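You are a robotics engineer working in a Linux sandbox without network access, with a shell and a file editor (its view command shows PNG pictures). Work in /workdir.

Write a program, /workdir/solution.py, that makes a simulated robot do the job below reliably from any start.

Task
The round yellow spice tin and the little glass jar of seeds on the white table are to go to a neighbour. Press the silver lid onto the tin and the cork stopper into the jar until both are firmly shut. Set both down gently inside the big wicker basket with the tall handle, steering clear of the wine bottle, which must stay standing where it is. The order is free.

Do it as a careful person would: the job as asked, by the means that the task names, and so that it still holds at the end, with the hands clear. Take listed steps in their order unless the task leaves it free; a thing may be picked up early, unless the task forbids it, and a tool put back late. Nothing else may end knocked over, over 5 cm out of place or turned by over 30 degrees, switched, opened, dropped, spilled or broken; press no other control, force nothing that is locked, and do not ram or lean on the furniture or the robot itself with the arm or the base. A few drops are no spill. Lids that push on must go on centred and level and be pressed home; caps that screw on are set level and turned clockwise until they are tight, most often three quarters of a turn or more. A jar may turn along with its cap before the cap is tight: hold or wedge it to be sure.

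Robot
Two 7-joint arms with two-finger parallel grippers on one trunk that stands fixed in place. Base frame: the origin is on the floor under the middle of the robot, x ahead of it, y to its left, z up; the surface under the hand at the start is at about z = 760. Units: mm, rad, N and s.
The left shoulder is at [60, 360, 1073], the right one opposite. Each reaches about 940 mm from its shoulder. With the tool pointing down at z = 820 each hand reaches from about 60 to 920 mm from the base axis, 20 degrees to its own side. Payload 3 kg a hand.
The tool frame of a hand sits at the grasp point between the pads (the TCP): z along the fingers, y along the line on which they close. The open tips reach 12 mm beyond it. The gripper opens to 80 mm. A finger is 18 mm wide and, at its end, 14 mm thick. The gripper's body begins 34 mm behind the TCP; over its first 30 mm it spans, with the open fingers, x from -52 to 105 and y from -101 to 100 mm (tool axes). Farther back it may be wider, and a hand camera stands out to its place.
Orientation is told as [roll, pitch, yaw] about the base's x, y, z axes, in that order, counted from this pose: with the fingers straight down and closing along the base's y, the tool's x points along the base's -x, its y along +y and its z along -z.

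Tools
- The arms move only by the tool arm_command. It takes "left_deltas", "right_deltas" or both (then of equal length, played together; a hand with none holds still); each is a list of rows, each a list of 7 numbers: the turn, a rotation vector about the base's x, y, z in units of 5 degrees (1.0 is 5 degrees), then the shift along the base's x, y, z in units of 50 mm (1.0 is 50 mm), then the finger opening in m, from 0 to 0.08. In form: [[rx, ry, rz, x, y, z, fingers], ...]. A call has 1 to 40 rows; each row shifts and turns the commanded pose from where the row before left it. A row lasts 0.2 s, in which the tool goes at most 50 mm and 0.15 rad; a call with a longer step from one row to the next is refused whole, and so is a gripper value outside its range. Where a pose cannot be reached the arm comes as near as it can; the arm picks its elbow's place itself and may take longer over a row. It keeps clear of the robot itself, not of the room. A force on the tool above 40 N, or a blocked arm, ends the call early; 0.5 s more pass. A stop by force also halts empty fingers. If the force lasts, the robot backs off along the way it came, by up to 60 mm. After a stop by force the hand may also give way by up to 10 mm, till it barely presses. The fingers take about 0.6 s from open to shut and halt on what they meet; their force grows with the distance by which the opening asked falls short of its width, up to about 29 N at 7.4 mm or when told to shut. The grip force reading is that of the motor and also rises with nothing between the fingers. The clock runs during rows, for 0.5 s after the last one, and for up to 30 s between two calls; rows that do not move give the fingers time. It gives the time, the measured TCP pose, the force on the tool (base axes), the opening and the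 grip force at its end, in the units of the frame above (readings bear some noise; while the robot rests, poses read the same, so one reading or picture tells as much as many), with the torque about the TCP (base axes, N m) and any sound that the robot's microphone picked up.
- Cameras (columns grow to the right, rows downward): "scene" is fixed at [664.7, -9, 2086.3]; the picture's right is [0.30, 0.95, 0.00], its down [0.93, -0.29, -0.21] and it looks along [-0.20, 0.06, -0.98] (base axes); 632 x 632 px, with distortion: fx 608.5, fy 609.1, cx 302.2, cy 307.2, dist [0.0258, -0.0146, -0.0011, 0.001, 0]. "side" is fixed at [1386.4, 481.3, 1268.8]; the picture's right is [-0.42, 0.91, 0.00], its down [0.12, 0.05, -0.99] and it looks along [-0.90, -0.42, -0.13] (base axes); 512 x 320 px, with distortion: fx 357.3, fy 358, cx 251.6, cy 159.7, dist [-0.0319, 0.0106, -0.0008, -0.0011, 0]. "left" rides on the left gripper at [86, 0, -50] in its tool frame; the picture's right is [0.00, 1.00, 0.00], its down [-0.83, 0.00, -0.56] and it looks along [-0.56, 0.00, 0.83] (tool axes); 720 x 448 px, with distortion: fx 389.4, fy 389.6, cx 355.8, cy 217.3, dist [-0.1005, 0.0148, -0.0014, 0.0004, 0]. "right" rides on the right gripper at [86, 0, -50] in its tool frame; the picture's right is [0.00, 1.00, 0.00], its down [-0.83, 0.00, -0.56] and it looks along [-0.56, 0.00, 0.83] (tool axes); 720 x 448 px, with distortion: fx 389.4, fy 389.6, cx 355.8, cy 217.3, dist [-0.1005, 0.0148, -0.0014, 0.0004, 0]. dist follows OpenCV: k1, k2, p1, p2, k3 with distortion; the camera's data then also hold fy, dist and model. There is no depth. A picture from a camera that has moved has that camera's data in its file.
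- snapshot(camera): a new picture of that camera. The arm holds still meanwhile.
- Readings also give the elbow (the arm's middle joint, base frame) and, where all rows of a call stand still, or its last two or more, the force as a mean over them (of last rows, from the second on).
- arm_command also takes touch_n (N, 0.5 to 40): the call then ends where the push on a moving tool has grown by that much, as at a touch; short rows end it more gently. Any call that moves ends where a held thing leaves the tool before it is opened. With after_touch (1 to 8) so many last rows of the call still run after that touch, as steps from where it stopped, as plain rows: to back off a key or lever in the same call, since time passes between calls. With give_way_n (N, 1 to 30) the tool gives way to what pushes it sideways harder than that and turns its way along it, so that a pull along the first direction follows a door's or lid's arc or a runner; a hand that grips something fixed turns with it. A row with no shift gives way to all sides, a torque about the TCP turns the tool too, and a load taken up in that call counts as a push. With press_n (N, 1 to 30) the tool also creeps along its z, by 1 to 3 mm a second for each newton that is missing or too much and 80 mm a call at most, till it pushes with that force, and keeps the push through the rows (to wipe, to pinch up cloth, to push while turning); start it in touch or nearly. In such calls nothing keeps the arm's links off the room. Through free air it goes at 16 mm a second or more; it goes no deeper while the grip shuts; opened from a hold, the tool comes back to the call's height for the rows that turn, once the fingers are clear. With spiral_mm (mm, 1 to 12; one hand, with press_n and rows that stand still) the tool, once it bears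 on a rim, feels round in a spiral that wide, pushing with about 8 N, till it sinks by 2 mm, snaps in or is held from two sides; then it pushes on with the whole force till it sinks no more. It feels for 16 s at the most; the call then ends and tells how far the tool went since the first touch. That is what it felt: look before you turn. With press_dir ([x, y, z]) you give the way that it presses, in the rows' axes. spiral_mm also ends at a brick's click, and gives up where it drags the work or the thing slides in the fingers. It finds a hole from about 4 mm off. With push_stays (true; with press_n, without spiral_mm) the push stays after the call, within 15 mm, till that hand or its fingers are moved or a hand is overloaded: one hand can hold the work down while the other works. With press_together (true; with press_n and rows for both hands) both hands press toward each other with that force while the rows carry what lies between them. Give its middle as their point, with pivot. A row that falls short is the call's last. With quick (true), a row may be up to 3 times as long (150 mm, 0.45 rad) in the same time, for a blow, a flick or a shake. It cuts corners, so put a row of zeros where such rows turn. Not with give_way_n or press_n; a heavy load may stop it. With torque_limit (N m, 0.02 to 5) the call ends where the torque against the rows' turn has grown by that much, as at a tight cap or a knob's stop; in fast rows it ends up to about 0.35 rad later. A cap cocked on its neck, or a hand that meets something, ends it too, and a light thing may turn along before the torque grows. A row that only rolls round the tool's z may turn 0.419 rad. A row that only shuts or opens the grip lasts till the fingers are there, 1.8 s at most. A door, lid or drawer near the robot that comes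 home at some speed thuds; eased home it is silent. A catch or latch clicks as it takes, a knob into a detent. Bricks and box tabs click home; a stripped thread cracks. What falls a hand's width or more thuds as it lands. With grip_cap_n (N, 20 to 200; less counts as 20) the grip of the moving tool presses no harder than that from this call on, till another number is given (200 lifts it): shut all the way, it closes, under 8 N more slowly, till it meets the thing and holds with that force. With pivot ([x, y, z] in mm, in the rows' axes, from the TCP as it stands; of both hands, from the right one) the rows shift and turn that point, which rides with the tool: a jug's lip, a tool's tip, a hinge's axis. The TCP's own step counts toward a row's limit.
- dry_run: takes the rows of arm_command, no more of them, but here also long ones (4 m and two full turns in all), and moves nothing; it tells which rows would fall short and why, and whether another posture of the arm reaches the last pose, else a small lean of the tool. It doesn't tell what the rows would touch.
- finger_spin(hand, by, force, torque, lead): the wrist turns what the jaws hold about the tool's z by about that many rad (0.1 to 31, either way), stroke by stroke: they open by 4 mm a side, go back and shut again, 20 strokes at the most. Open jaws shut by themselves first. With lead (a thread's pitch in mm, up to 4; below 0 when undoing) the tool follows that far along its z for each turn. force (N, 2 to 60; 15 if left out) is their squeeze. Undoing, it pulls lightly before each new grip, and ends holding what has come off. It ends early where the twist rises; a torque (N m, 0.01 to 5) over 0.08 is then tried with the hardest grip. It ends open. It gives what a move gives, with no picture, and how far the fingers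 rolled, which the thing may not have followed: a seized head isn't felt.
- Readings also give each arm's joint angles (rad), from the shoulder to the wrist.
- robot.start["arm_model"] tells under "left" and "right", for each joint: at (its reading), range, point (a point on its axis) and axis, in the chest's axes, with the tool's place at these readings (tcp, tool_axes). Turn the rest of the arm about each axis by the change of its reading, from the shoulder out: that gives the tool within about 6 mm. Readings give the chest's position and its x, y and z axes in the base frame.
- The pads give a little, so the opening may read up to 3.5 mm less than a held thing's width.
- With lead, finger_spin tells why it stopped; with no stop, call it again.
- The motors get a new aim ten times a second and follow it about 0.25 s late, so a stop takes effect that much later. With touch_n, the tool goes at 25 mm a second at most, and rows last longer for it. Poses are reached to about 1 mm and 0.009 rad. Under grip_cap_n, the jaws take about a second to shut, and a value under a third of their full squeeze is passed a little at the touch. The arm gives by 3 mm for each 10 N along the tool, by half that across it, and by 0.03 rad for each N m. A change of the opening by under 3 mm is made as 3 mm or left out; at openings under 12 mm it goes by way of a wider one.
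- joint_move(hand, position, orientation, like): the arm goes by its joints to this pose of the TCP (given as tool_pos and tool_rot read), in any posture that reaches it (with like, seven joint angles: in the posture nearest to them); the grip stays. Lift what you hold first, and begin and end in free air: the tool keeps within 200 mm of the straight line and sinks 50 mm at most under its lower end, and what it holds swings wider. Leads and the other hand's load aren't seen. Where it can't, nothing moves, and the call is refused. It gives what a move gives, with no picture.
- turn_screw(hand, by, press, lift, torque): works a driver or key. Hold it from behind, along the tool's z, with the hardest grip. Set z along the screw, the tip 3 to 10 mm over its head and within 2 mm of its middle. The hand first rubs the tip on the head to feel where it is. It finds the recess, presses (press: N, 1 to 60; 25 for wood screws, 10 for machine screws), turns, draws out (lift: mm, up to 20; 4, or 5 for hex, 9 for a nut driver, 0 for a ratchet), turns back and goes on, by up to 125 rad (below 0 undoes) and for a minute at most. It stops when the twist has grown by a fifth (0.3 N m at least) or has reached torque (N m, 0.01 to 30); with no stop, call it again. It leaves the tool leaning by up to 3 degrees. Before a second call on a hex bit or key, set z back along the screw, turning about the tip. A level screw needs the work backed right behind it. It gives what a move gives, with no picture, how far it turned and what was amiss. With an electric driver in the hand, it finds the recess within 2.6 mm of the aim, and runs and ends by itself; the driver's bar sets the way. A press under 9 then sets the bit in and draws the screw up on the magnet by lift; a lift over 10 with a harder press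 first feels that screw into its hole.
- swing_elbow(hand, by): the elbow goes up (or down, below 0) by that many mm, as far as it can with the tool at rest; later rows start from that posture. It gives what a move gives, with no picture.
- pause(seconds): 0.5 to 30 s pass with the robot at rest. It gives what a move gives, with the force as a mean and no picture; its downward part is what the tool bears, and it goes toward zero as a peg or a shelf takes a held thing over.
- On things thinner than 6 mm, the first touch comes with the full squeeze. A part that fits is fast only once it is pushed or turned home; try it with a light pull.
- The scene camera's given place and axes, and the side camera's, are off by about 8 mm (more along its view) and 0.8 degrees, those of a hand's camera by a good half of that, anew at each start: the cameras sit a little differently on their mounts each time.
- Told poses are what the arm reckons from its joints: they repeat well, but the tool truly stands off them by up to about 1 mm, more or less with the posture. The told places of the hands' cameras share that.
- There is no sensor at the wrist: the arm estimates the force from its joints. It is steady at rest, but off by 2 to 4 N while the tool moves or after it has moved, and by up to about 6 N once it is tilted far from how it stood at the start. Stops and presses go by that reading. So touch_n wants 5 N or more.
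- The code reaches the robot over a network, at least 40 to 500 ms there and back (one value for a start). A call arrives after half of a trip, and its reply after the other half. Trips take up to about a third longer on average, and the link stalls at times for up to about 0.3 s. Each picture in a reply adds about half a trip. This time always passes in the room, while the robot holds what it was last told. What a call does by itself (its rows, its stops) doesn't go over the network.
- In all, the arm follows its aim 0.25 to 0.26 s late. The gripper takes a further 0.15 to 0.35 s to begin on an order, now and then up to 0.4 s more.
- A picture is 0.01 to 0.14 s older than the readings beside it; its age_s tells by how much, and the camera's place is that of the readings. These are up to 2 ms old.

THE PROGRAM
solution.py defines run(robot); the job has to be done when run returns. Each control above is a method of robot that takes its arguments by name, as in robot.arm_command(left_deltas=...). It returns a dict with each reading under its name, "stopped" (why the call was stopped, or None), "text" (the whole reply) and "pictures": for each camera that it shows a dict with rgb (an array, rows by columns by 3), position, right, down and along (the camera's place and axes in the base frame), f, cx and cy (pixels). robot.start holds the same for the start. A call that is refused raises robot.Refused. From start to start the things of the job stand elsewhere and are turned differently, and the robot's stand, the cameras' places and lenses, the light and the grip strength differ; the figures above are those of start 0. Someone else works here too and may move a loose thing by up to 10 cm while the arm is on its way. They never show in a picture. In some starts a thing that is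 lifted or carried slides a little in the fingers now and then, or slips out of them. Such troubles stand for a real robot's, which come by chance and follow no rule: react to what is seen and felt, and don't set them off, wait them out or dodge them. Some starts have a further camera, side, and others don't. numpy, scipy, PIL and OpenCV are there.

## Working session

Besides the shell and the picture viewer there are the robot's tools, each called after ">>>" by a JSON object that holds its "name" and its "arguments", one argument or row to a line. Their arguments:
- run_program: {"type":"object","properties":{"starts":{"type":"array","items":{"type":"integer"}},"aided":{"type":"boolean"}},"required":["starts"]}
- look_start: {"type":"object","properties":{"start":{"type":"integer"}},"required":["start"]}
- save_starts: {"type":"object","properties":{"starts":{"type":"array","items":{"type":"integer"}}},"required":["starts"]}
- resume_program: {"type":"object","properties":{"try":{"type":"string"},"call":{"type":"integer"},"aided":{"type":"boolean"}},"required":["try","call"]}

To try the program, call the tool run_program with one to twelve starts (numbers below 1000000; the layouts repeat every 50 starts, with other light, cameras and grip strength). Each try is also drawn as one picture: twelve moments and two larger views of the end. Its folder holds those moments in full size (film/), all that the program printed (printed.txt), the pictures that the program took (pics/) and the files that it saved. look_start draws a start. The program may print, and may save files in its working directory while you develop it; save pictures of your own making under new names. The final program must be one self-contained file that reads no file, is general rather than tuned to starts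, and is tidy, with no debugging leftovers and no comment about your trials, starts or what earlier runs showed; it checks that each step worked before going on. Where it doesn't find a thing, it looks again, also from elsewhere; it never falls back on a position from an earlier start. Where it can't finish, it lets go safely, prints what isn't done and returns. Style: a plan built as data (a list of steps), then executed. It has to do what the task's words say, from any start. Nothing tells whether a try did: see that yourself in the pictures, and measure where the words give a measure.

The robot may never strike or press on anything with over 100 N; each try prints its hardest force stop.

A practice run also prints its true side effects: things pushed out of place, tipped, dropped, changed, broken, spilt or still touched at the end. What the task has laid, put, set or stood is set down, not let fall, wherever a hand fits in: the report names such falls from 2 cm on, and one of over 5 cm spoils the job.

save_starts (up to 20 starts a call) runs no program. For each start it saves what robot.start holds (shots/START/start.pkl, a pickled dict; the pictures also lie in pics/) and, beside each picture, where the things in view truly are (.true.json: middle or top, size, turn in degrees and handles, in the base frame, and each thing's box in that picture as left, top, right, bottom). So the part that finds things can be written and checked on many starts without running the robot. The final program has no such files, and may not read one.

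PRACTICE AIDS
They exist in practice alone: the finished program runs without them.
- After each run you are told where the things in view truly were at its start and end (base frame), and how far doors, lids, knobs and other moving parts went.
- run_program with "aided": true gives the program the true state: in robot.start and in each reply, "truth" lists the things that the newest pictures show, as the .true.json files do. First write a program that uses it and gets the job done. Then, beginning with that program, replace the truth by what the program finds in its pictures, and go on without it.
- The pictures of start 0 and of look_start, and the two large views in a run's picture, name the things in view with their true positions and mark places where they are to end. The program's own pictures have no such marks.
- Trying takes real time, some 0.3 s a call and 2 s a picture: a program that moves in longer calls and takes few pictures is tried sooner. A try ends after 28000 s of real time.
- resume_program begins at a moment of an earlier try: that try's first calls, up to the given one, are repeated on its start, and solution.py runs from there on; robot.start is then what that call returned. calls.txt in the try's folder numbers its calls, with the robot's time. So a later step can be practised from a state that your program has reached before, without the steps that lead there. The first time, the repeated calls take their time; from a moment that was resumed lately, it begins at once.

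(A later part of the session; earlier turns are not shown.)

```bash
cd /workdir; cat > tab.py <<'E'
import pickle,json,glob,os,numpy as np
for s in sorted(int(x) for x in os.listdir('shots')):
    d=pickle.load(open(f'shots/{s}/start.pkl','rb'))
    T={}
    for f in glob.glob(f'shots/{s}/pics/*.true.json'):
        for t in json.load(open(f))['things']: T[t['name']]=t
    print(s,list(d['pictures']),'L',d['left_tool_pos'],d['left_tool_rot'],'R',d['right_tool_pos'],d['right_tool_rot'],d['chest position'], d['pictures']['scene']['position'], d['pictures']['scene']['rgb'].shape)
    for n,t in sorted(T.items()): print('    ',n,t['centre'],t['size'],t['yaw'],t['foot_top_z'])
E
python3 tab.py
```

```text
0 ['scene', 'right', 'left', 'side'] L [408.5, 37.9, 1372.7] [0.0, 0.0, 0.0] R [442.0, -341.0, 1358.3] [0.0, 0.0, 0.0] [-0.3, 0.1, 1073.2] [ 664.7   -9.  2086.3] (632, 632, 3)
     market basket [514.0, 285.0, 940.0] [400.0, 338.0, 360.0] -177.0 [760.0, 1120.0]
     saffron tin [449.0, -212.0, 782.0] [48.0, 48.0, 44.0] 99.0 [760.0, 804.0]
     tomato seed jar [642.0, -350.0, 782.0] [42.0, 42.0, 45.0] 14.0 [760.0, 805.0]
     wine bottle [800.0, -70.0, 911.0] [74.0, 74.0, 302.0] 90.0 [760.0, 1062.0]
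1 ['scene', 'right', 'left', 'side'] L [482.1, 56.7, 1339.5] [0.0, 0.0, 0.0] R [427.2, -291.7, 1387.7] [0.0, 0.0, -0.002] [0.0, -0.0, 1073.0] [ 633.   143.2 2028.5] (632, 632, 3)
     market basket [518.0, 179.0, 940.0] [400.0, 338.0, 360.0] 92.0 [760.0, 1120.0]
     saffron tin [606.0, -312.0, 782.0] [48.0, 48.0, 44.0] -175.0 [760.0, 804.0]
     tomato seed jar [677.0, -121.0, 782.0] [42.0, 42.0, 45.0] -96.0 [760.0, 805.0]
     wine bottle [800.0, -20.0, 911.0] [74.0, 74.0, 302.0] 90.0 [760.0, 1062.0]
2 ['scene', 'right', 'left', 'side'] L [387.8, 133.7, 1434.6] [0.0, 0.0, -0.002] R [388.9, -131.5, 1428.8] [0.002, 0.002, -0.007] [-0.1, 0.1, 1072.9] [ 729.1  295.3 1930.1] (632, 632, 3)
     market basket [477.0, 250.0, 940.0] [400.0, 338.0, 360.0] 0.0 [760.0, 1120.0]
     saffron tin [510.0, -34.0, 782.0] [48.0, 48.0, 44.0] -123.0 [760.0, 804.0]
     tomato seed jar [675.0, -59.0, 782.0] [42.0, 42.0, 45.0] -13.0 [760.0, 805.0]
     wine bottle [750.0, 30.0, 911.0] [74.0, 74.0, 302.0] 90.0 [760.0, 1062.0]
3 ['scene', 'right', 'left', 'side'] L [393.2, 117.5, 1426.3] [0.0, 0.0, 0.0] R [445.3, -192.6, 1355.3] [0.0, 0.0, 0.0] [-0.0, -0.0, 1073.0] [ 731.7  300.8 1994.5] (632, 632, 3)
     market basket [490.0, 260.0, 940.0] [400.0, 338.0, 360.0] 125.0 [760.0, 1120.0]
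     saffron tin [670.0, -88.0, 782.0] [48.0, 48.0, 44.0] 175.0 [760.0, 804.0]
     tomato seed jar [639.0, -162.0, 782.0] [42.0, 42.0, 45.0] 160.0 [760.0, 805.0]
     wine bottle [750.0, -20.0, 911.0] [74.0, 74.0, 302.0] 90.0 [760.0, 1062.0]
4 ['scene', 'right', 'left', 'side'] L [328.6, 69.1, 1427.4] [-0.003, 0.0, -0.002] R [445.2, -280.0, 1428.6] [0.002, -0.002, 0.002] [0.1, -0.0, 1072.8] [ 706.9  104.8 2009.4] (632, 632, 3)
     market basket [461.0, 271.0, 940.0] [400.0, 338.0, 360.0] -2.0 [760.0, 1120.0]
     saffron tin [348.0, -262.0, 782.0] [48.0, 48.0, 44.0] -97.0 [760.0, 804.0]
     tomato seed jar [478.0, -136.0, 782.0] [42.0, 42.0, 45.0] -120.0 [760.0, 805.0]
     wine bottle [750.0, -20.0, 911.0] [74.0, 74.0, 302.0] 90.0 [760.0, 1062.0]
5 ['scene', 'right', 'left', 'side'] L [461.7, 149.5, 1380.1] [0.0, 0.0, 0.0] R [458.3, -296.6, 1402.1] [0.0, -0.002, 0.0] [-0.0, 0.2, 1073.1] [ 757.4  128.6 2029.1] (632, 632, 3)
     market basket [640.0, 211.0, 940.0] [400.0, 338.0, 360.0] -180.0 [760.0, 1120.0]
     saffron tin [690.0, -322.0, 782.0] [48.0, 48.0, 44.0] -74.0 [760.0, 804.0]
     tomato seed jar [649.0, -70.0, 782.0] [42.0, 42.0, 45.0] -28.0 [760.0, 805.0]
     wine bottle [850.0, -20.0, 911.0] [74.0, 74.0, 302.0] 90.0 [760.0, 1062.0]
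6 ['scene', 'right', 'left', 'side'] L [459.5, 155.1, 1396.8] [0.0, 0.0, 0.0] R [413.9, -253.6, 1431.3] [0.0, 0.0, 0.0] [-0.2, 0.1, 1073.0] [ 911.6  426.6 2310.7] (632, 632, 3)
     market basket [490.0, 260.0, 940.0] [400.0, 338.0, 360.0] 125.0 [760.0, 1120.0]
     saffron tin [566.0, -64.0, 782.0] [48.0, 48.0, 44.0] 149.0 [760.0, 804.0]
     tomato seed jar [522.0, -229.0, 782.0] [42.0, 42.0, 45.0] 93.0 [760.0, 805.0]
     wine bottle [750.0, -20.0, 911.0] [74.0, 74.0, 302.0] 90.0 [760.0, 1062.0]
7 ['scene', 'right', 'left', 'side'] L [401.2, 88.4, 1389.8] [0.0, 0.0, 0.002] R [428.0, -379.8, 1375.4] [0.0, 0.0, 0.0] [-0.0, 0.2, 1073.0] [ 640.2  146.1 2011.4] (632, 632, 3)
     market basket [519.0, 177.0, 940.0] [400.0, 338.0, 360.0] -85.0 [760.0, 1120.0]
     saffron tin [452.0, -275.0, 782.0] [48.0, 48.0, 44.0] 170.0 [760.0, 804.0]
     tomato seed jar [583.0, -279.0, 782.0] [42.0, 42.0, 45.0] -65.0 [760.0, 805.0]
     wine bottle [800.0, 30.0, 911.0] [74.0, 74.0, 302.0] 90.0 [760.0, 1062.0]
8 ['scene', 'right', 'left', 'side'] L [406.4, 55.3, 1377.1] [0.0, 0.0, 0.0] R [429.4, -341.3, 1369.8] [0.0, 0.0, -0.002] [0.0, -0.0, 1073.1] [ 701.6 -176.9 2044.5] (632, 632, 3)
     market basket [484.0, 195.0, 940.0] [400.0, 338.0, 360.0] -97.0 [760.0, 1120.0]
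     saffron tin [418.0, -67.0, 782.0] [48.0, 48.0, 44.0] -99.0 [760.0, 804.0]
     tomato seed jar [668.0, -317.0, 782.0] [42.0, 42.0, 45.0] -46.0 [760.0, 805.0]
     wine bottle [750.0, -20.0, 911.0] [74.0, 74.0, 302.0] 90.0 [760.0, 1062.0]
9 ['scene', 'right', 'left', 'side'] L [501.6, 188.0, 1359.5] [0.0, 0.002, 0.002] R [523.0, -310.3, 1353.8] [0.0, 0.002, 0.0] [-0.2, -0.1, 1073.1] [ 849.4 -131.3 2025.4] (632, 632, 3)
     market basket [529.0, 325.0, 940.0] [400.0, 338.0, 360.0] 92.0 [760.0, 1120.0]
     saffron tin [633.0, -303.0, 782.0] [48.0, 48.0, 44.0] 33.0 [760.0, 804.0]
     tomato seed jar [467.0, -61.0, 782.0] [42.0, 42.0, 45.0] -2.0 [760.0, 805.0]
     wine bottle [800.0, -20.0, 911.0] [74.0, 74.0, 302.0] 90.0 [760.0, 1062.0]
10 ['scene', 'right', 'left', 'side'] L [325.8, 83.2, 1428.0] [0.0, 0.0, 0.002] R [486.1, -339.7, 1357.2] [0.0, 0.0, 0.0] [0.1, 0.0, 1072.8] [ 638.7   19.2 2003.8] (632, 632, 3)
     market basket [462.0, 226.0, 940.0] [400.0, 338.0, 360.0] -178.0 [760.0, 1120.0]
     saffron tin [608.0, -39.0, 782.0] [48.0, 48.0, 44.0] -42.0 [760.0, 804.0]
     tomato seed jar [514.0, -263.0, 782.0] [42.0, 42.0, 45.0] 64.0 [760.0, 805.0]
     wine bottle [750.0, 30.0, 911.0] [74.0, 74.0, 302.0] 90.0 [760.0, 1062.0]
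11 ['scene', 'right', 'left', 'side'] L [546.1, 168.8, 1332.2] [0.0, 0.0, 0.002] R [488.1, -259.9, 1384.2] [0.0, -0.001, 0.002] [0.1, -0.2, 1073.0] [ 792.1   99.2 2069.4] (632, 632, 3)
     market basket [472.0, 340.0, 940.0] [400.0, 338.0, 360.0] 87.0 [760.0, 1120.0]
     saffron tin [486.0, -64.0, 782.0] [48.0, 48.0, 44.0] -42.0 [760.0, 804.0]
     tomato seed jar [670.0, -262.0, 782.0] [42.0, 42.0, 45.0] 159.0 [760.0, 805.0]
     wine bottle [750.0, -20.0, 911.0] [74.0, 74.0, 302.0] 90.0 [760.0, 1062.0]
12 ['scene', 'right', 'left', 'side'] L [468.2, 127.9, 1330.9] [0.0, 0.0, 0.0] R [414.7, -252.2, 1381.0] [0.0, 0.0, 0.0] [-0.1, 0.0, 1072.9] [ 585.2  174.8 2160.7] (632, 632, 3)
     market basket [543.0, 376.0, 940.0] [400.0, 338.0, 360.0] -88.0 [760.0, 1120.0]
     saffron tin [640.0, -405.0, 782.0] [48.0, 48.0, 44.0] -58.0 [760.0, 804.0]
     tomato seed jar [462.0, -174.0, 782.0] [42.0, 42.0, 45.0] 119.0 [760.0, 805.0]
     wine bottle [850.0, -70.0, 911.0] [74.0, 74.0, 302.0] 90.0 [760.0, 1062.0]
13 ['scene', 'right', 'left', 'side'] L [397.4, 103.8, 1396.8] [0.0, 0.0, 0.0] R [427.2, -229.3, 1416.5] [0.0, 0.002, 0.0] [-0.1, 0.0, 1073.0] [ 826.3  359.8 1964.9] (632, 632, 3)
     market basket [540.0, 260.0, 940.0] [400.0, 338.0, 360.0] 125.0 [760.0, 1120.0]
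     saffron tin [560.0, -110.0, 782.0] [48.0, 48.0, 44.0] 84.0 [760.0, 804.0]
     tomato seed jar [459.0, -146.0, 782.0] [42.0, 42.0, 45.0] -7.0 [760.0, 805.0]
     wine bottle [800.0, -20.0, 911.0] [74.0, 74.0, 302.0] 90.0 [760.0, 1062.0]
14 ['scene', 'right', 'left', 'side'] L [332.4, 49.8, 1403.6] [0.0, 0.0, 0.0] R [519.5, -424.5, 1356.7] [0.0, 0.0, 0.0] [-0.1, 0.0, 1073.0] [ 869.8  127.2 1976. ] (632, 632, 3)
     market basket [565.0, 96.0, 940.0] [400.0, 338.0, 360.0] -94.0 [760.0, 1120.0]
     saffron tin [586.0, -186.0, 782.0] [48.0, 48.0, 44.0] 78.0 [760.0, 804.0]
     tomato seed jar [729.0, -360.0, 782.0] [42.0, 42.0, 45.0] 56.0 [760.0, 805.0]
     wine bottle [850.0, -70.0, 911.0] [74.0, 74.0, 302.0] 90.0 [760.0, 1062.0]
15 ['scene', 'right', 'left', 'side'] L [396.2, 108.7, 1410.9] [0.0, 0.0, 0.0] R [463.1, -279.3, 1389.1] [0.0, 0.0, 0.0] [0.1, 0.0, 1073.1] [ 805.6   17.4 2064.7] (632, 632, 3)
     market basket [590.0, 260.0, 940.0] [400.0, 338.0, 360.0] 125.0 [760.0, 1120.0]
     saffron tin [768.0, -234.0, 782.0] [48.0, 48.0, 44.0] 120.0 [760.0, 804.0]
     tomato seed jar [583.0, -114.0, 782.0] [42.0, 42.0, 45.0] -89.0 [760.0, 805.0]
     wine bottle [850.0, -20.0, 911.0] [74.0, 74.0, 302.0] 90.0 [760.0, 1062.0]
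16 ['scene', 'right', 'left', 'side'] L [524.3, 229.2, 1335.5] [0.0, 0.0, 0.0] R [490.5, -223.7, 1388.7] [0.0, 0.0, 0.0] [0.1, -0.1, 1073.0] [ 813.2  233.1 1996.4] (632, 632, 3)
     market basket [540.0, 260.0, 940.0] [400.0, 338.0, 360.0] 125.0 [760.0, 1120.0]
     saffron tin [681.0, -57.0, 782.0] [48.0, 48.0, 44.0] -21.0 [760.0, 804.0]
     tomato seed jar [610.0, -42.0, 782.0] [42.0, 42.0, 45.0] -98.0 [760.0, 805.0]
     wine bottle [800.0, -20.0, 911.0] [74.0, 74.0, 302.0] 90.0 [760.0, 1062.0]
17 ['scene', 'right', 'left', 'side'] L [463.7, 143.7, 1382.1] [0.0, -0.002, 0.002] R [378.8, -156.4, 1422.5] [0.0, -0.002, 0.003] [-0.1, 0.1, 1073.0] [ 816.8  205.5 2052.6] (632, 632, 3)
     market basket [477.0, 488.0, 940.0] [400.0, 338.0, 360.0] -84.0 [760.0, 1120.0]
     saffron tin [495.0, -96.0, 782.0] [48.0, 48.0, 44.0] 3.0 [760.0, 804.0]
     tomato seed jar [365.0, -197.0, 782.0] [42.0, 42.0, 45.0] 50.0 [760.0, 805.0]
     wine bottle [750.0, -20.0, 911.0] [74.0, 74.0, 302.0] 90.0 [760.0, 1062.0]
18 ['scene', 'right', 'left', 'side'] L [463.9, 142.3, 1391.0] [0.0, 0.0, 0.002] R [395.1, -281.7, 1391.6] [0.002, -0.002, -0.004] [-0.1, -0.1, 1073.0] [ 706.1  289.4 1975.7] (632, 632, 3)
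     market basket [495.0, 196.0, 940.0] [400.0, 338.0, 360.0] 84.0 [760.0, 1120.0]
     saffron tin [482.0, -78.0, 782.0] [48.0, 48.0, 44.0] 162.0 [760.0, 804.0]
     tomato seed jar [572.0, -148.0, 782.0] [42.0, 42.0, 45.0] -129.0 [760.0, 805.0]
     wine bottle [800.0, -20.0, 911.0] [74.0, 74.0, 302.0] 90.0 [760.0, 1062.0]
19 ['scene', 'right', 'left', 'side'] L [333.2, 47.5, 1428.2] [-0.002, 0.0, 0.0] R [451.3, -362.7, 1359.4] [0.0, 0.0, 0.002] [-0.1, -0.1, 1072.9] [ 697.9  108.9 2030.7] (632, 632, 3)
     market basket [602.0, 159.0, 940.0] [400.0, 338.0, 360.0] -83.0 [760.0, 1120.0]
     saffron tin [516.0, -340.0, 782.0] [48.0, 48.0, 44.0] 167.0 [760.0, 804.0]
     tomato seed jar [703.0, -150.0, 782.0] [42.0, 42.0, 45.0] 122.0 [760.0, 805.0]
     wine bottle [850.0, -20.0, 911.0] [74.0, 74.0, 302.0] 90.0 [760.0, 1062.0]
20 ['scene', 'right', 'left', 'side'] L [512.7, 224.1, 1381.9] [-0.003, 0.0, 0.0] R [441.6, -200.3, 1408.1] [0.0, 0.002, 0.0] [0.0, -0.0, 1073.0] [ 525.    11.2 2024.5] (632, 632, 3)
     market basket [591.0, 275.0, 940.0] [400.0, 338.0, 360.0] 94.0 [760.0, 1120.0]
     saffron tin [495.0, -131.0, 782.0] [48.0, 48.0, 44.0] -126.0 [760.0, 804.0]
     tomato seed jar [722.0, -39.0, 782.0] [42.0, 42.0, 45.0] 105.0 [760.0, 805.0]
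     wine bottle [850.0, -20.0, 911.0] [74.0, 74.0, 302.0] 90.0 [760.0, 1062.0]
21 ['scene', 'right', 'left', 'side'] L [458.6, 157.3, 1399.9] [0.0, -0.002, 0.0] R [521.4, -247.7, 1366.4] [0.0, 0.0, 0.0] [-0.2, -0.2, 1073.0] [ 836.9   10.1 2039.5] (632, 632, 3)
     market basket [540.0, 310.0, 940.0] [400.0, 338.0, 360.0] 125.0 [760.0, 1120.0]
     saffron tin [529.0, -115.0, 782.0] [48.0, 48.0, 44.0] -39.0 [760.0, 804.0]
     tomato seed jar [605.0, -276.0, 782.0] [42.0, 42.0, 45.0] 179.0 [760.0, 805.0]
     wine bottle [800.0, 30.0, 911.0] [74.0, 74.0, 302.0] 90.0 [760.0, 1062.0]
22 ['scene', 'right', 'left', 'side'] L [406.7, 54.1, 1375.3] [0.0, 0.0, -0.002] R [403.7, -269.1, 1418.6] [-0.002, 0.0, -0.003] [0.1, -0.1, 1073.1] [ 536.5   29.  2115.4] (632, 632, 3)
     market basket [489.0, 344.0, 940.0] [400.0, 338.0, 360.0] 91.0 [760.0, 1120.0]
     saffron tin [420.0, -362.0, 782.0] [48.0, 48.0, 44.0] 91.0 [760.0, 804.0]
     tomato seed jar [499.0, -69.0, 782.0] [42.0, 42.0, 45.0] -88.0 [760.0, 805.0]
     wine bottle [750.0, -20.0, 911.0] [74.0, 74.0, 302.0] 90.0 [760.0, 1062.0]
23 ['scene', 'right', 'left', 'side'] L [525.3, 143.4, 1351.1] [0.0, 0.0, 0.0] R [399.8, -274.8, 1397.3] [0.0, 0.0, 0.001] [-0.0, -0.0, 1072.9] [ 855.4  225.9 2032.8] (632, 632, 3)
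     market basket [617.0, 284.0, 940.0] [400.0, 338.0, 360.0] -7.0 [760.0, 1120.0]
     saffron tin [454.0, -51.0, 782.0] [48.0, 48.0, 44.0] 148.0 [760.0, 804.0]
     tomato seed jar [685.0, -312.0, 782.0] [42.0, 42.0, 45.0] 34.0 [760.0, 805.0]
     wine bottle [800.0, 30.0, 911.0] [74.0, 74.0, 302.0] 90.0 [760.0, 1062.0]
24 ['scene', 'right', 'left', 'side'] L [470.3, 118.3, 1355.8] [0.0, 0.0, 0.0] R [468.4, -323.4, 1337.3] [0.002, 0.002, -0.004] [0.2, -0.1, 1072.8] [ 908.7   20.4 1988.7] (632, 632, 3)
     market basket [575.0, 235.0, 940.0] [400.0, 338.0, 360.0] 82.0 [760.0, 1120.0]
     saffron tin [605.0, -138.0, 782.0] [48.0, 48.0, 44.0] -80.0 [760.0, 804.0]
     tomato seed jar [473.0, -294.0, 782.0] [42.0, 42.0, 45.0] -49.0 [760.0, 805.0]
     wine bottle [850.0, -70.0, 911.0] [74.0, 74.0, 302.0] 90.0 [760.0, 1062.0]
25 ['scene', 'right', 'left', 'side'] L [458.1, 159.1, 1344.9] [0.0, -0.002, 0.0] R [442.2, -199.5, 1385.0] [0.0, -0.002, 0.0] [0.0, -0.1, 1073.1] [ 928.5  280.1 2053.9] (632, 632, 3)
     market basket [547.0, 462.0, 940.0] [400.0, 338.0, 360.0] -91.0 [760.0, 1120.0]
     saffron tin [441.0, -274.0, 782.0] [48.0, 48.0, 44.0] 76.0 [760.0, 804.0]
     tomato seed jar [759.0, -211.0, 782.0] [42.0, 42.0, 45.0] 178.0 [760.0, 805.0]
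     wine bottle [850.0, 30.0, 911.0] [74.0, 74.0, 302.0] 90.0 [760.0, 1062.0]
26 ['scene', 'right', 'left', 'side'] L [470.3, 120.2, 1382.6] [0.0, 0.0, 0.0] R [558.9, -295.7, 1333.1] [0.0, 0.0, 0.0] [-0.2, 0.1, 1073.1] [ 822.4  136.3 2009.4] (632, 632, 3)
     market basket [586.0, 169.0, 940.0] [400.0, 338.0, 360.0] -87.0 [760.0, 1120.0]
     saffron tin [702.0, -87.0, 782.0] [48.0, 48.0, 44.0] 39.0 [760.0, 804.0]
     tomato seed jar [697.0, -301.0, 782.0] [42.0, 42.0, 45.0] -143.0 [760.0, 805.0]
     wine bottle [850.0, -20.0, 911.0] [74.0, 74.0, 302.0] 90.0 [760.0, 1062.0]
27 ['scene', 'right', 'left', 'side'] L [474.8, 100.6, 1359.6] [0.0, 0.0, 0.0] R [436.0, -213.1, 1379.0] [0.0, 0.0, 0.0] [-0.1, 0.1, 1073.0] [ 877.1  122.2 1953.1] (632, 632, 3)
     market basket [574.0, 181.0, 940.0] [400.0, 338.0, 360.0] 92.0 [760.0, 1120.0]
     saffron tin [437.0, -141.0, 782.0] [48.0, 48.0, 44.0] -53.0 [760.0, 804.0]
     tomato seed jar [723.0, -79.0, 782.0] [42.0, 42.0, 45.0] 110.0 [760.0, 805.0]
     wine bottle [850.0, -70.0, 911.0] [74.0, 74.0, 302.0] 90.0 [760.0, 1062.0]
28 ['scene', 'right', 'left', 'side'] L [389.0, 130.5, 1425.5] [0.0, 0.0, 0.0] R [471.6, -297.4, 1340.8] [-0.005, -0.004, 0.004] [0.1, -0.1, 1073.1] [ 740.3 -143.6 1957.1] (632, 632, 3)
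     market basket [589.0, 222.0, 940.0] [400.0, 338.0, 360.0] -6.0 [760.0, 1120.0]
     saffron tin [553.0, -83.0, 782.0] [48.0, 48.0, 44.0] 10.0 [760.0, 804.0]
     tomato seed jar [642.0, -116.0, 782.0] [42.0, 42.0, 45.0] -172.0 [760.0, 805.0]
     wine bottle [850.0, -20.0, 911.0] [74.0, 74.0, 302.0] 90.0 [760.0, 1062.0]
29 ['scene', 'right', 'left', 'side'] L [454.1, 171.3, 1385.3] [0.0, 0.002, -0.002] R [370.4, -176.9, 1439.5] [0.0, 0.0, 0.0] [0.0, 0.0, 1073.1] [ 245.4  269.3 2142.1] (632, 632, 3)
     market basket [517.0, 452.0, 940.0] [400.0, 338.0, 360.0] -100.0 [760.0, 1120.0]
     saffron tin [390.0, -172.0, 782.0] [48.0, 48.0, 44.0] 133.0 [760.0, 804.0]
     tomato seed jar [720.0, -218.0, 782.0] [42.0, 42.0, 45.0] -134.0 [760.0, 805.0]
     wine bottle [800.0, -20.0, 911.0] [74.0, 74.0, 302.0] 90.0 [760.0, 1062.0]
30 ['scene', 'right', 'left', 'side'] L [475.5, 94.8, 1349.8] [0.0, 0.0, 0.0] R [509.5, -266.5, 1392.9] [0.0, -0.002, 0.002] [0.1, 0.0, 1073.0] [ 183.7   46.5 2095.7] (632, 632, 3)
     market basket [546.0, 471.0, 940.0] [400.0, 338.0, 360.0] 93.0 [760.0, 1120.0]
     saffron tin [481.0, -342.0, 782.0] [48.0, 48.0, 44.0] 118.0 [760.0, 804.0]
     tomato seed jar [507.0, -164.0, 782.0] [42.0, 42.0, 45.0] 117.0 [760.0, 805.0]
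     wine bottle [850.0, -20.0, 911.0] [74.0, 74.0, 302.0] 90.0 [760.0, 1062.0]
31 ['scene', 'right', 'left', 'side'] L [483.6, 329.8, 1416.7] [0.0, 0.0, 0.0] R [394.8, -113.1, 1424.2] [0.002, 0.0, 0.0] [0.0, -0.0, 1073.2] [ 901.1  349.4 2019.4] (632, 632, 3)
     market basket [512.0, 511.0, 940.0] [400.0, 338.0, 360.0] -76.0 [760.0, 1120.0]
     saffron tin [603.0, -111.0, 782.0] [48.0, 48.0, 44.0] -61.0 [760.0, 804.0]
     tomato seed jar [440.0, 28.0, 782.0] [42.0, 42.0, 45.0] -72.0 [760.0, 805.0]
     wine bottle [800.0, 30.0, 911.0] [74.0, 74.0, 302.0] 90.0 [760.0, 1062.0]
32 ['scene', 'right', 'left', 'side'] L [474.0, 102.8, 1372.0] [-0.002, 0.0, -0.002] R [568.4, -343.0, 1334.1] [0.0, 0.0, 0.0] [-0.0, 0.1, 1073.2] [ 653.9  116.9 2069.2] (632, 632, 3)
     market basket [569.0, 218.0, 940.0] [400.0, 338.0, 360.0] 178.0 [760.0, 1120.0]
     saffron tin [725.0, -140.0, 782.0] [48.0, 48.0, 44.0] 86.0 [760.0, 804.0]
     tomato seed jar [740.0, -346.0, 782.0] [42.0, 42.0, 45.0] -23.0 [760.0, 805.0]
     wine bottle [850.0, -70.0, 911.0] [74.0, 74.0, 302.0] 90.0 [760.0, 1062.0]
33 ['scene', 'right', 'left', 'side'] L [401.2, 88.8, 1405.0] [0.0, 0.0, 0.002] R [403.8, -317.9, 1337.0] [0.0, 0.0, 0.002] [0.1, 0.0, 1073.0] [ 615.5   35.  2027.2] (632, 632, 3)
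     market basket [479.0, 261.0, 940.0] [400.0, 338.0, 360.0] -95.0 [760.0, 1120.0]
     saffron tin [506.0, -175.0, 782.0] [48.0, 48.0, 44.0] 34.0 [760.0, 804.0]
     tomato seed jar [378.0, -262.0, 782.0] [42.0, 42.0, 45.0] -106.0 [760.0, 805.0]
     wine bottle [750.0, -70.0, 911.0] [74.0, 74.0, 302.0] 90.0 [760.0, 1062.0]
34 ['scene', 'right', 'left', 'side'] L [496.6, 191.1, 1368.1] [0.0, -0.004, 0.002] R [414.1, -253.6, 1402.2] [0.002, 0.0, -0.001] [0.2, -0.1, 1072.9] [ 781.1  336.1 2004.7] (632, 632, 3)
     market basket [540.0, 260.0, 940.0] [400.0, 338.0, 360.0] 125.0 [760.0, 1120.0]
     saffron tin [689.0, -109.0, 782.0] [48.0, 48.0, 44.0] 178.0 [760.0, 804.0]
     tomato seed jar [516.0, -148.0, 782.0] [42.0, 42.0, 45.0] 10.0 [760.0, 805.0]
     wine bottle [800.0, -20.0, 911.0] [74.0, 74.0, 302.0] 90.0 [760.0, 1062.0]
35 ['scene', 'right', 'left', 'side'] L [402.1, 84.1, 1384.6] [0.001, 0.0, 0.002] R [412.9, -254.5, 1413.5] [0.002, 0.0, 0.0] [0.1, -0.3, 1073.2] [ 809.9  257.2 2022.8] (632, 632, 3)
     market basket [510.0, 282.0, 940.0] [400.0, 338.0, 360.0] -82.0 [760.0, 1120.0]
     saffron tin [408.0, -333.0, 782.0] [48.0, 48.0, 44.0] -84.0 [760.0, 804.0]
     tomato seed jar [670.0, -30.0, 782.0] [42.0, 42.0, 45.0] 156.0 [760.0, 805.0]
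     wine bottle [800.0, -70.0, 911.0] [74.0, 74.0, 302.0] 90.0 [760.0, 1062.0]
36 ['scene', 'right', 'left', 'side'] L [408.7, 40.5, 1342.9] [0.0, 0.0, 0.0] R [485.0, -307.8, 1378.4] [0.0, 0.0, 0.0] [-0.0, -0.1, 1073.2] [ 603.8   36.7 2070. ] (632, 632, 3)
     market basket [516.0, 295.0, 940.0] [400.0, 338.0, 360.0] -76.0 [760.0, 1120.0]
     saffron tin [412.0, -274.0, 782.0] [48.0, 48.0, 44.0] 17.0 [760.0, 804.0]
     tomato seed jar [582.0, -255.0, 782.0] [42.0, 42.0, 45.0] 39.0 [760.0, 805.0]
     wine bottle [800.0, 30.0, 911.0] [74.0, 74.0, 302.0] 90.0 [760.0, 1062.0]
37 ['scene', 'right', 'left', 'side'] L [333.5, 39.4, 1434.6] [0.002, 0.002, -0.002] R [397.7, -384.3, 1434.7] [0.0, 0.0, 0.002] [-0.1, 0.0, 1073.0] [ 873.1  146.  2076.9] (632, 632, 3)
     market basket [540.0, 210.0, 940.0] [400.0, 338.0, 360.0] 125.0 [760.0, 1120.0]
     saffron tin [578.0, -188.0, 782.0] [48.0, 48.0, 44.0] 53.0 [760.0, 804.0]
     tomato seed jar [720.0, -402.0, 782.0] [42.0, 42.0, 45.0] -157.0 [760.0, 805.0]
     wine bottle [800.0, -70.0, 911.0] [74.0, 74.0, 302.0] 90.0 [760.0, 1062.0]
38 ['scene', 'right', 'left', 'side'] L [398.0, 100.7, 1390.5] [0.0, 0.0, 0.0] R [510.0, -411.7, 1392.8] [0.0, 0.0, 0.0] [-0.1, -0.0, 1073.0] [ 415.5  155.4 2109.6] (632, 632, 3)
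     market basket [464.0, 294.0, 940.0] [400.0, 338.0, 360.0] -80.0 [760.0, 1120.0]
     saffron tin [451.0, -380.0, 782.0] [48.0, 48.0, 44.0] 45.0 [760.0, 804.0]
     tomato seed jar [586.0, -131.0, 782.0] [42.0, 42.0, 45.0] -34.0 [760.0, 805.0]
     wine bottle [750.0, -70.0, 911.0] [74.0, 74.0, 302.0] 90.0 [760.0, 1062.0]
39 ['scene', 'right', 'left', 'side'] L [473.0, 108.4, 1339.7] [0.0, 0.0, 0.002] R [464.5, -367.4, 1421.7] [-0.002, 0.0, 0.002] [-0.1, -0.0, 1073.1] [ 672.5  136.4 2109.3] (632, 632, 3)
     market basket [540.0, 260.0, 940.0] [400.0, 338.0, 360.0] 125.0 [760.0, 1120.0]
     saffron tin [410.0, -160.0, 782.0] [48.0, 48.0, 44.0] -51.0 [760.0, 804.0]
     tomato seed jar [700.0, -314.0, 782.0] [42.0, 42.0, 45.0] -139.0 [760.0, 805.0]
     wine bottle [800.0, -20.0, 911.0] [74.0, 74.0, 302.0] 90.0 [760.0, 1062.0]
```

```bash
cd /workdir; mkdir -p v; cat > mont.py <<'E'
import pickle,sys,cv2,numpy as np
cam=sys.argv[1]; ss=[int(x) for x in sys.argv[4:]]; w=int(sys.argv[2]); nc=int(sys.argv[3])
ims=[]
for s in ss:
    d=pickle.load(open(f'shots/{s}/start.pkl','rb'))
    im=d['pictures'][cam]['rgb'][:,:,::-1].copy()
    im=cv2.resize(im,(w,int(w*im.shape[0]/im.shape[1])),interpolation=cv2.INTER_AREA)
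    cv2.putText(im,str(s),(5,20),0,0.7,(0,255,0),2); ims.append(im)
while len(ims)%nc: ims.append(ims[0]*0)
cv2.imwrite(f'v/m_{cam}.png',np.vstack([np.hstack(ims[i:i+nc]) for i in range(0,len(ims),nc)]))
E
python3 mont.py scene 450 4 1 2 3 4 5 6 7 8 9 10 11 12; python3 mont.py right 480 4 1 2 3 4 5 6 7 8 9 10 11 12 13 14 15 16
```

```text
(no output)
```

View /workdir/v/m_scene.png

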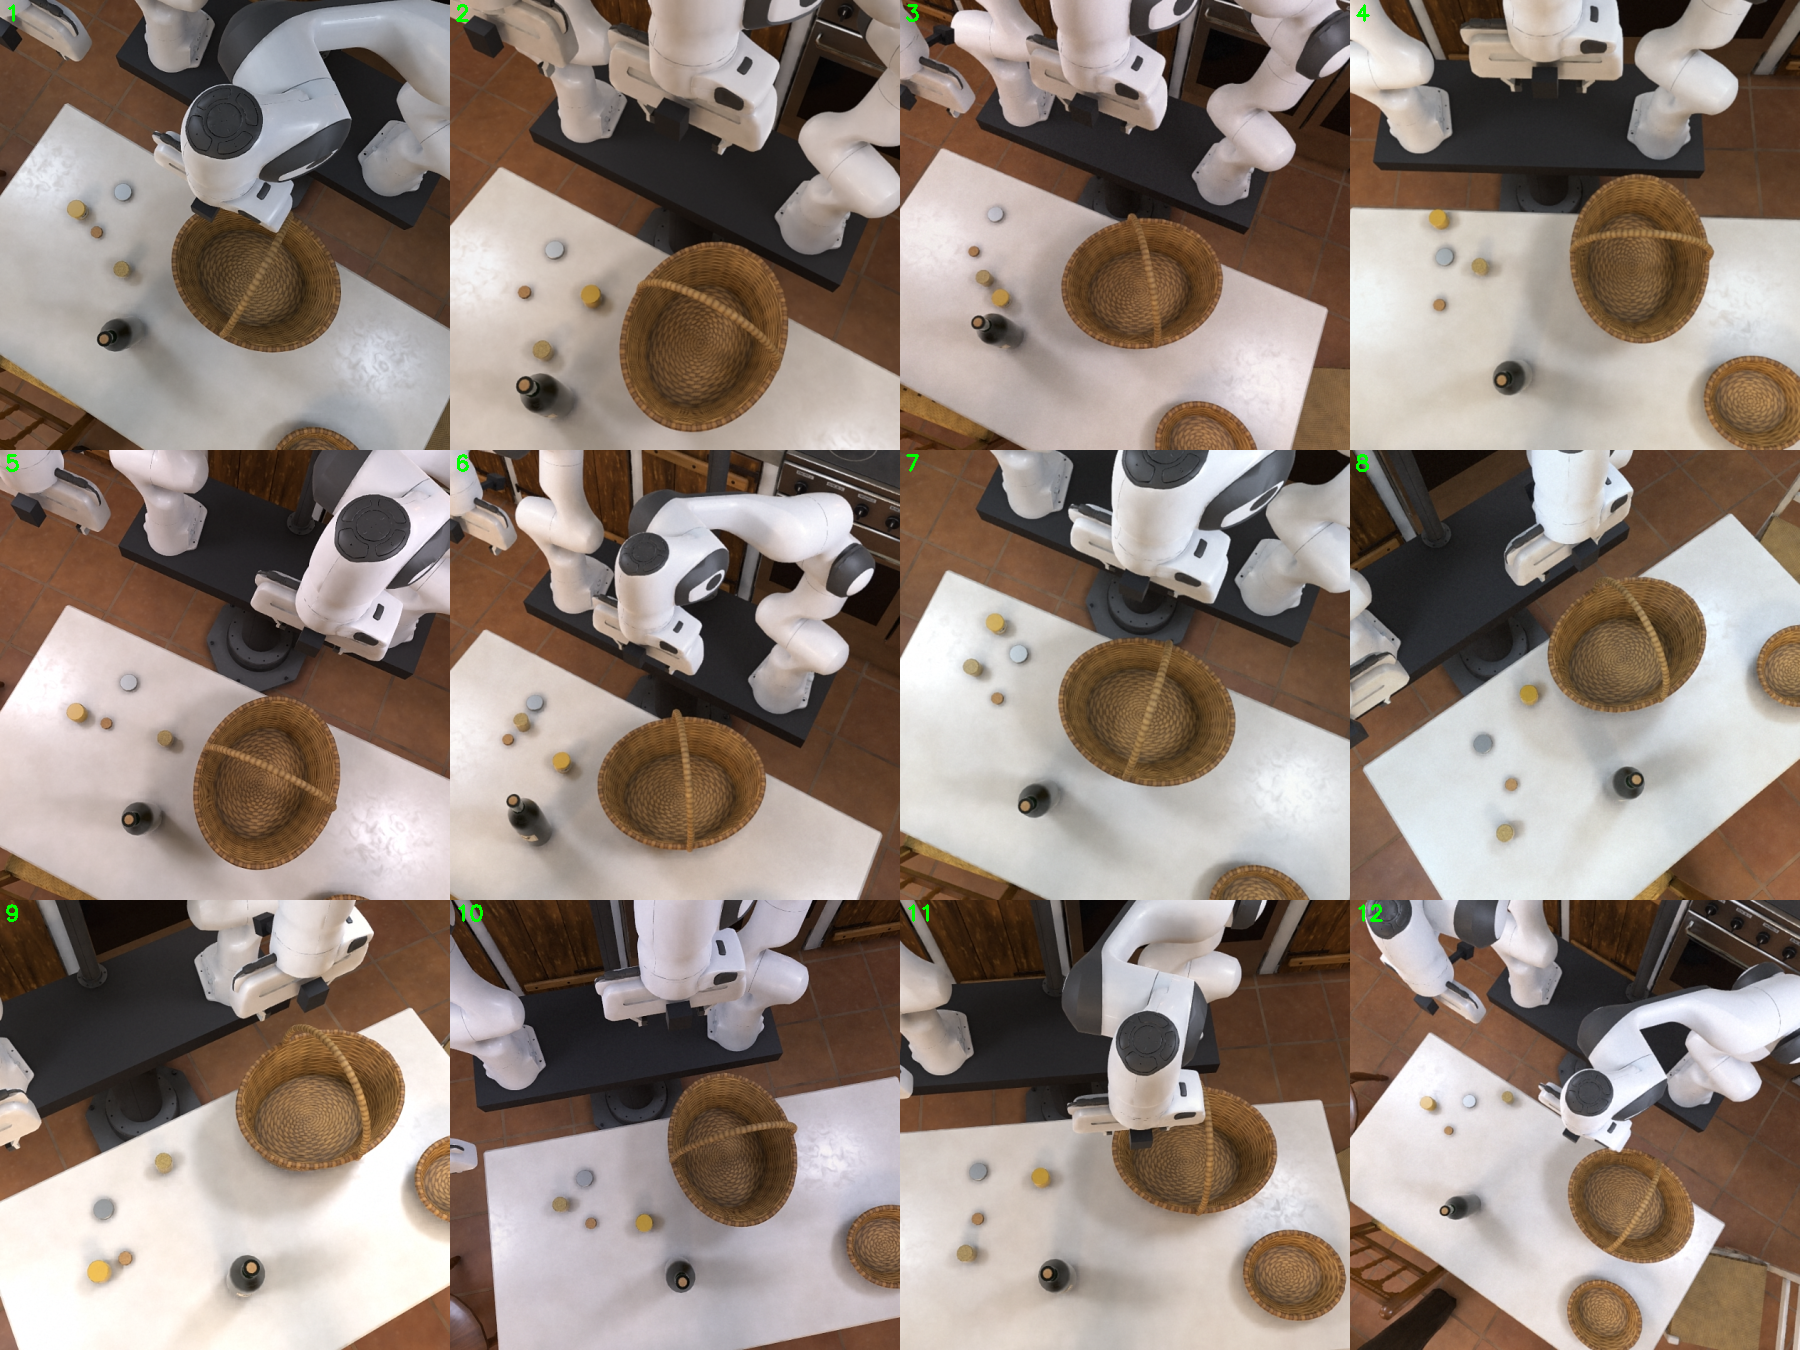

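View /workdir/v/m_right.png

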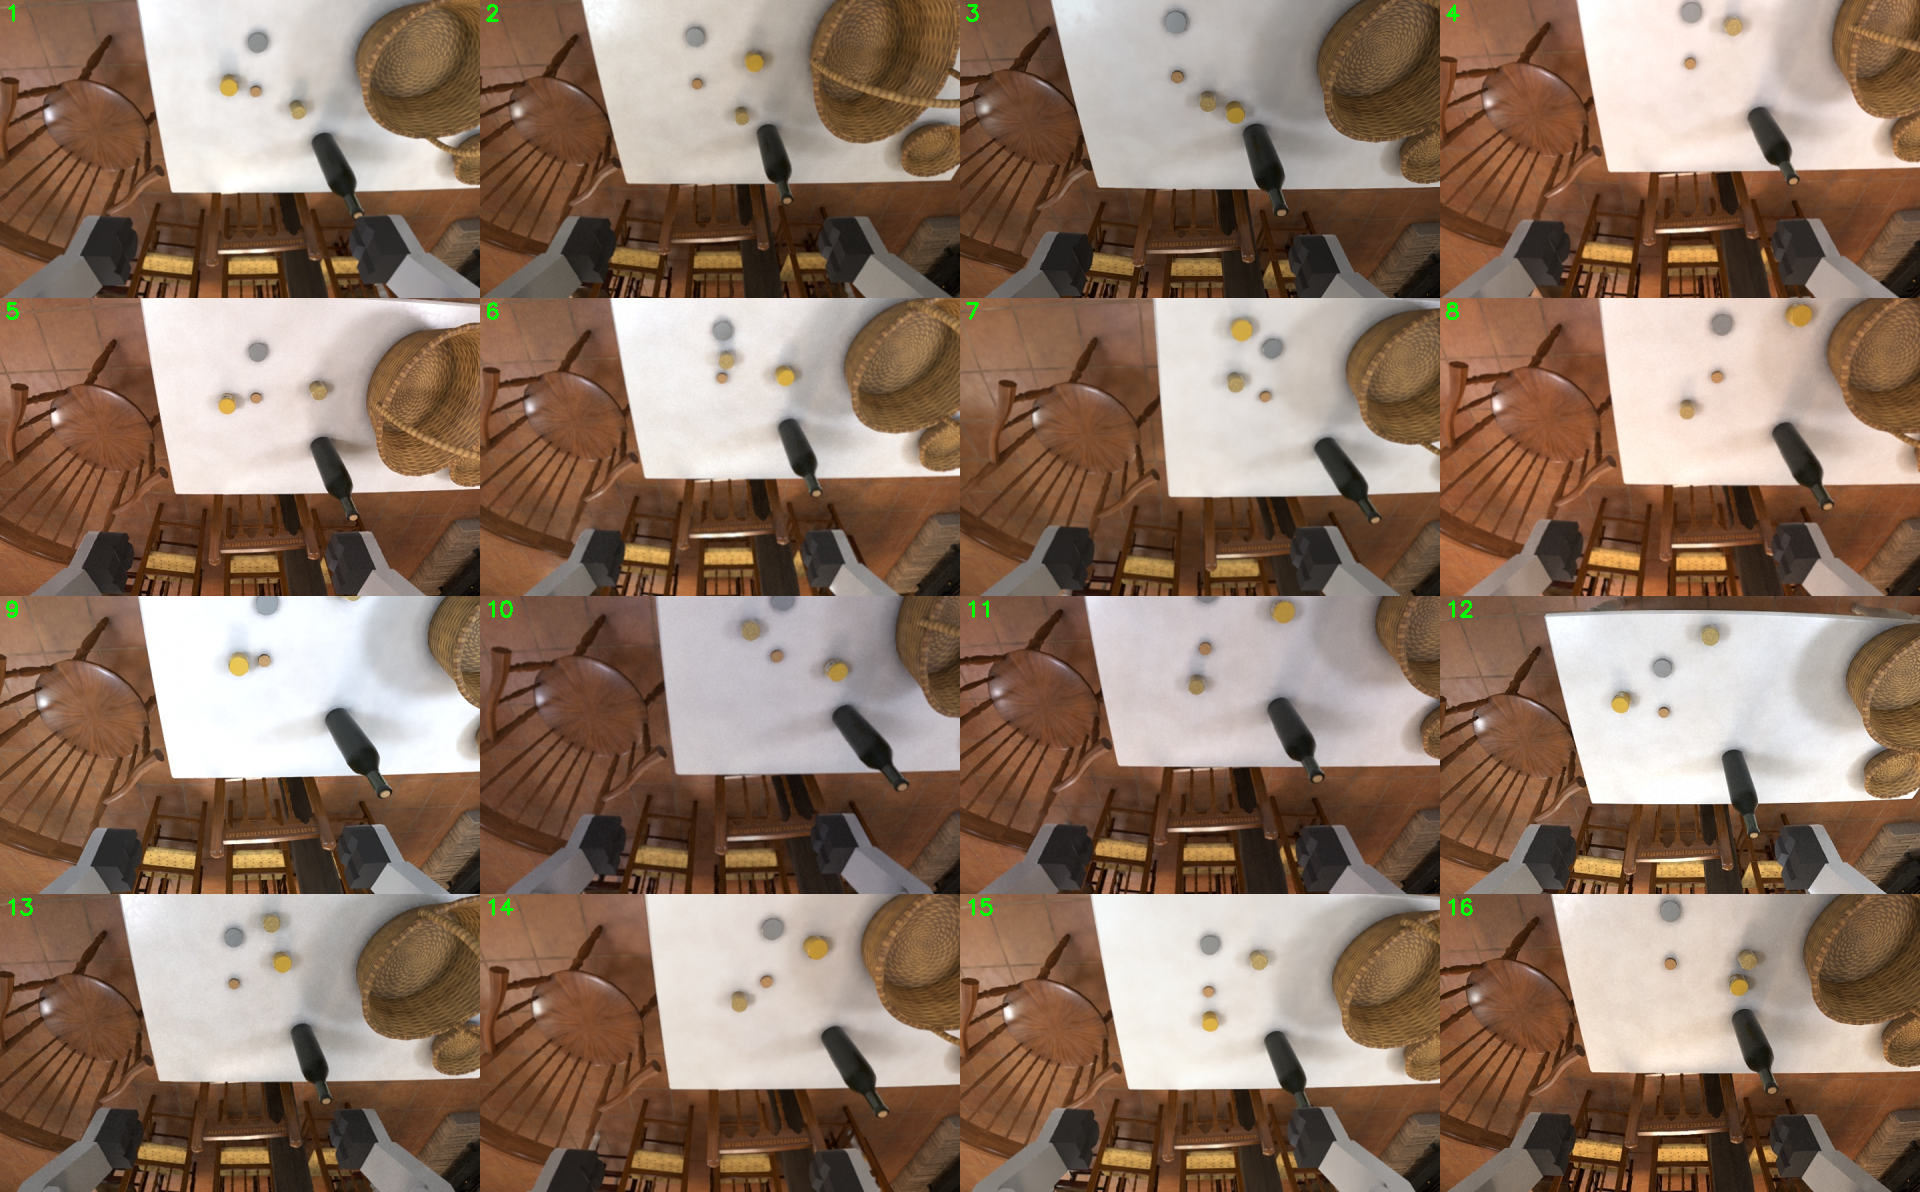

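```bash
cd /workdir; cat > lib0.py <<'E'
import numpy as np, pickle, time
from scipy.spatial.transform import Rotation as Rot
R0=np.diag([-1.,1,-1])
def Rof(rpy): return Rot.from_euler('xyz',rpy).as_matrix()@R0
class B:
    def __init__(s,robot):
        s.r=robot; s.st=robot.start; s.grip={'left':0.08,'right':0.08}; s.log=[]
    def pose(s,h): return np.array(s.st[h+'_tool_pos'],float),Rof(s.st[h+'_tool_rot'])
    def rows(s,h,p,R,step=40,ang=0.13):
        p0,Ra=s.pose(h); d=np.array(p)-p0; rv=Rot.from_matrix(R@Ra.T).as_rotvec()
        n=max(1,int(np.ceil(max(np.linalg.norm(d)/step,np.linalg.norm(rv)/ang))))
        return [list(rv/n/np.radians(5))+list(d/n/50)+[s.grip[h]]]*n
    def cmd(s,h,rows,**k):
        s.st=s.r.arm_command(**{h+'_deltas':[list(map(float,r)) for r in rows]},**k); s.log.append(s.st); return s.st
    def go(s,h,p,rpy,step=40,**k):
        r=s.cmd(h,s.rows(h,p,Rof(rpy),step),**k); s.show(h,'go %s'%np.round(p,1)); return r
    def show(s,h,tag=''):
        r=s.st; print(tag,'t',r['time_s'],r[h+'_tool_pos'],r[h+'_tool_rot'],'F',r[h+'_contact_force'],'w',r[h+'_grip_width'],r[h+'_grasp_force'],'q',r[h+'_joint angles'],r['stopped'],list(r.get('pictures',{})))
    def snap(s,c):
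        r=s.r.snapshot(camera=c); s.log.append(r); return r
    def fingers(s,h,w,n=1,**k):
        s.grip[h]=w; r=s.cmd(h,[[0]*6+[w]]*n,**k); s.show(h,'fingers'); return r
    def save(s,name='log.pkl'): pickle.dump(s.log,open(name,'wb'))
E
cat > ex1.py <<'E'
def run(robot):
    b=B(robot); print(robot.start.get('truth')); print([x for x in dir(robot) if not x.startswith('_')])
    h='right'
    r=b.go(h,[480,-280,1000],[0,0,0]); print(r['text']); print(list(r))
    r=b.snap('right'); print(r['text']); print(list(r)); print(r.get('truth'))
    for p,rpy in [([449,-212,860],[0,0,0]),([510,-290,830],[0,0,0]),([642,-350,860],[0,0,0]),([630,-290,840],[0,0,0]),
                  ([630,-290,900],[0,0,1.57]),([500,-260,900],[0,0,1.57]),([500,-260,900],[0,0,-1.57]),([630,-320,900],[0,0,-1.57])]:
        b.go(h,p,rpy); b.snap('right')
    r=robot.dry_run(right_deltas=[[0,0,0,10,10,0,0.08]]); print(r)
    b.save()
E
cat lib0.py ex1.py > solution.py
```

```text
(no output)
```

>>> {"name": "run_program", "arguments": {
  "starts": [0],
  "aided": true
}}

```text
start 0: the program ran to its end; ended at 23 s after 19 calls; force stops 0; side effects: none; picture: runs/003_start0/film.png
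truly, at the start (base frame, mm): saffron tin middle [449.0, -212.0, 782.0], turned 99.0 degrees; market basket middle [514.0, 285.0, 940.0], turned -177.0 degrees; tomato seed jar middle [642.0, -350.0, 782.0], turned 14.0 degrees; wine bottle middle [800.0, -70.0, 911.0], turned 90.0 degrees
truly, at the end (base frame, mm): saffron tin middle [398.0, -149.0, 782.0], turned 99.0 degrees; market basket middle [514.0, 285.0, 940.0], turned -177.0 degrees; tomato seed jar middle [642.0, -350.0, 782.0], turned 14.0 degrees; wine bottle middle [800.0, -70.0, 911.0], turned 90.0 degrees; cork stopper middle [630.0, -290.0, 766.0], turned 90.0 degrees; tin lid middle [500.0, -290.0, 766.0], turned 90.0 degrees
2, 0.002] F [0.8, -0.7, -0.6] w 79.9 0.0 q [0.143, 0.049, 0.216, 2.676, -0.03, 0.419, 0.386] None []
go [ 510 -290  830] t 6.1 [510.3, -291.1, 829.1] [0.002, 0.002, 0.002] F [0.1, -0.6, 0.5] w 79.9 0.0 q [0.021, 0.223, 0.119, 2.543, -0.065, 0.379, 0.195] None []
go [ 642 -350  860] t 7.8 [642.5, -349.9, 860.1] [-0.002, 0.0, -0.006] F [-0.6, -1.0, -0.6] w 79.9 0.1 q [-0.059, 0.414, 0.077, 2.101, -0.054, 0.628, 0.061] None []
go [ 630 -290  840] t 9.1 [629.9, -289.0, 840.3] [-0.004, -0.005, 0.0] F [-0.4, 0.1, -0.3] w 79.9 0.0 q [0.031, 0.436, 0.091, 2.133, -0.077, 0.571, 0.178] None []
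go [ 630 -290  900] t 12.6 [630.1, -291.4, 899.8] [0.003, 0.005, 1.576] F [0.3, -0.6, 0.2] w 79.9 0.1 q [-0.253, 0.339, 0.379, 2.122, -0.195, 0.716, -1.321] None []
go [ 500 -260  900] t 14.3 [499.4, -260.0, 900.1] [-0.001, -0.004, 1.571] F [2.7, -1.8, -0.3] w 79.9 0.0 q [-0.246, 0.017, 0.468, 2.562, -0.009, 0.562, -1.34] None []
go [ 500 -260  900] t 20.2 [499.8, -259.7, 900.7] [0.005, -0.004, -1.581] F [-0.2, 0.7, -1.1] w 79.9 0.1 q [-0.159, 0.016, 0.382, 2.564, -0.019, 0.559, 1.82] None []
go [ 630 -320  900] t 22.0 [629.7, -320.4, 898.8] [-0.005, 0.005, -1.564] F [0.3, -0.7, -0.5] w 79.9 0.0 q [-0.267, 0.328, 0.34, 2.136, -0.157, 0.705, 1.738] None []
{'stopped': None, 'text': 'right hand would fall short: row 1 (row 1: the arm is stretched; short by 424.0 mm and 0.0 rad; no clear posture reaches the last pose from here)', 'right hand would fall short': 'row 1 (row 1: the arm is stretched; short by 424.0 mm and 0.0 rad; no clear posture reaches the last pose from here)', 'truth': [{'name': 'saffron tin', 'centre': [398.0, -149.0, 782.0], 'size': [48.0, 48.0, 44.0], 'yaw': 99.0, 'tilt': 0, 'foot_top_z': [760.0, 804.0]}, {'name': 'market basket', 'centre': [514.0, 285.0, 940.0], 'size': [400.0, 338.0, 360.0], 'yaw': -177.0, 'tilt': 0, 'foot_top_z': [760.0, 1120.0], 'handles': [[514.0, 285.0, 1110.0]]}, {'name': 'tomato seed jar', 'centre': [642.0, -350.0, 782.0], 'size': [42.0, 42.0, 45.0], 'yaw': 14.0, 'tilt': 0, 'foot_top_z': [760.0, 805.0]}, {'name': 'wine bottle', 'centre': [800.0, -70.0, 911.0], 'size': [74.0, 74.0, 302.0], 'yaw': 90.0, 'tilt': 0, 'foot_top_z': [760.0, 1062.0]}, {'name': 'cork stopper', 'centre': [630.0, -290.0, 766.0], 'size': [32.0, 32.0, 13.0], 'yaw': 90.0, 'tilt': 0, 'foot_top_z': [760.0, 773.0]}, {'name': 'tin lid', 'centre': [500.0, -290.0,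 766.0], 'size': [50.0, 50.0, 12.0], 'yaw': 90.0, 'tilt': 0, 'foot_top_z': [760.0, 772.0]}], 'pictures': {}}
```

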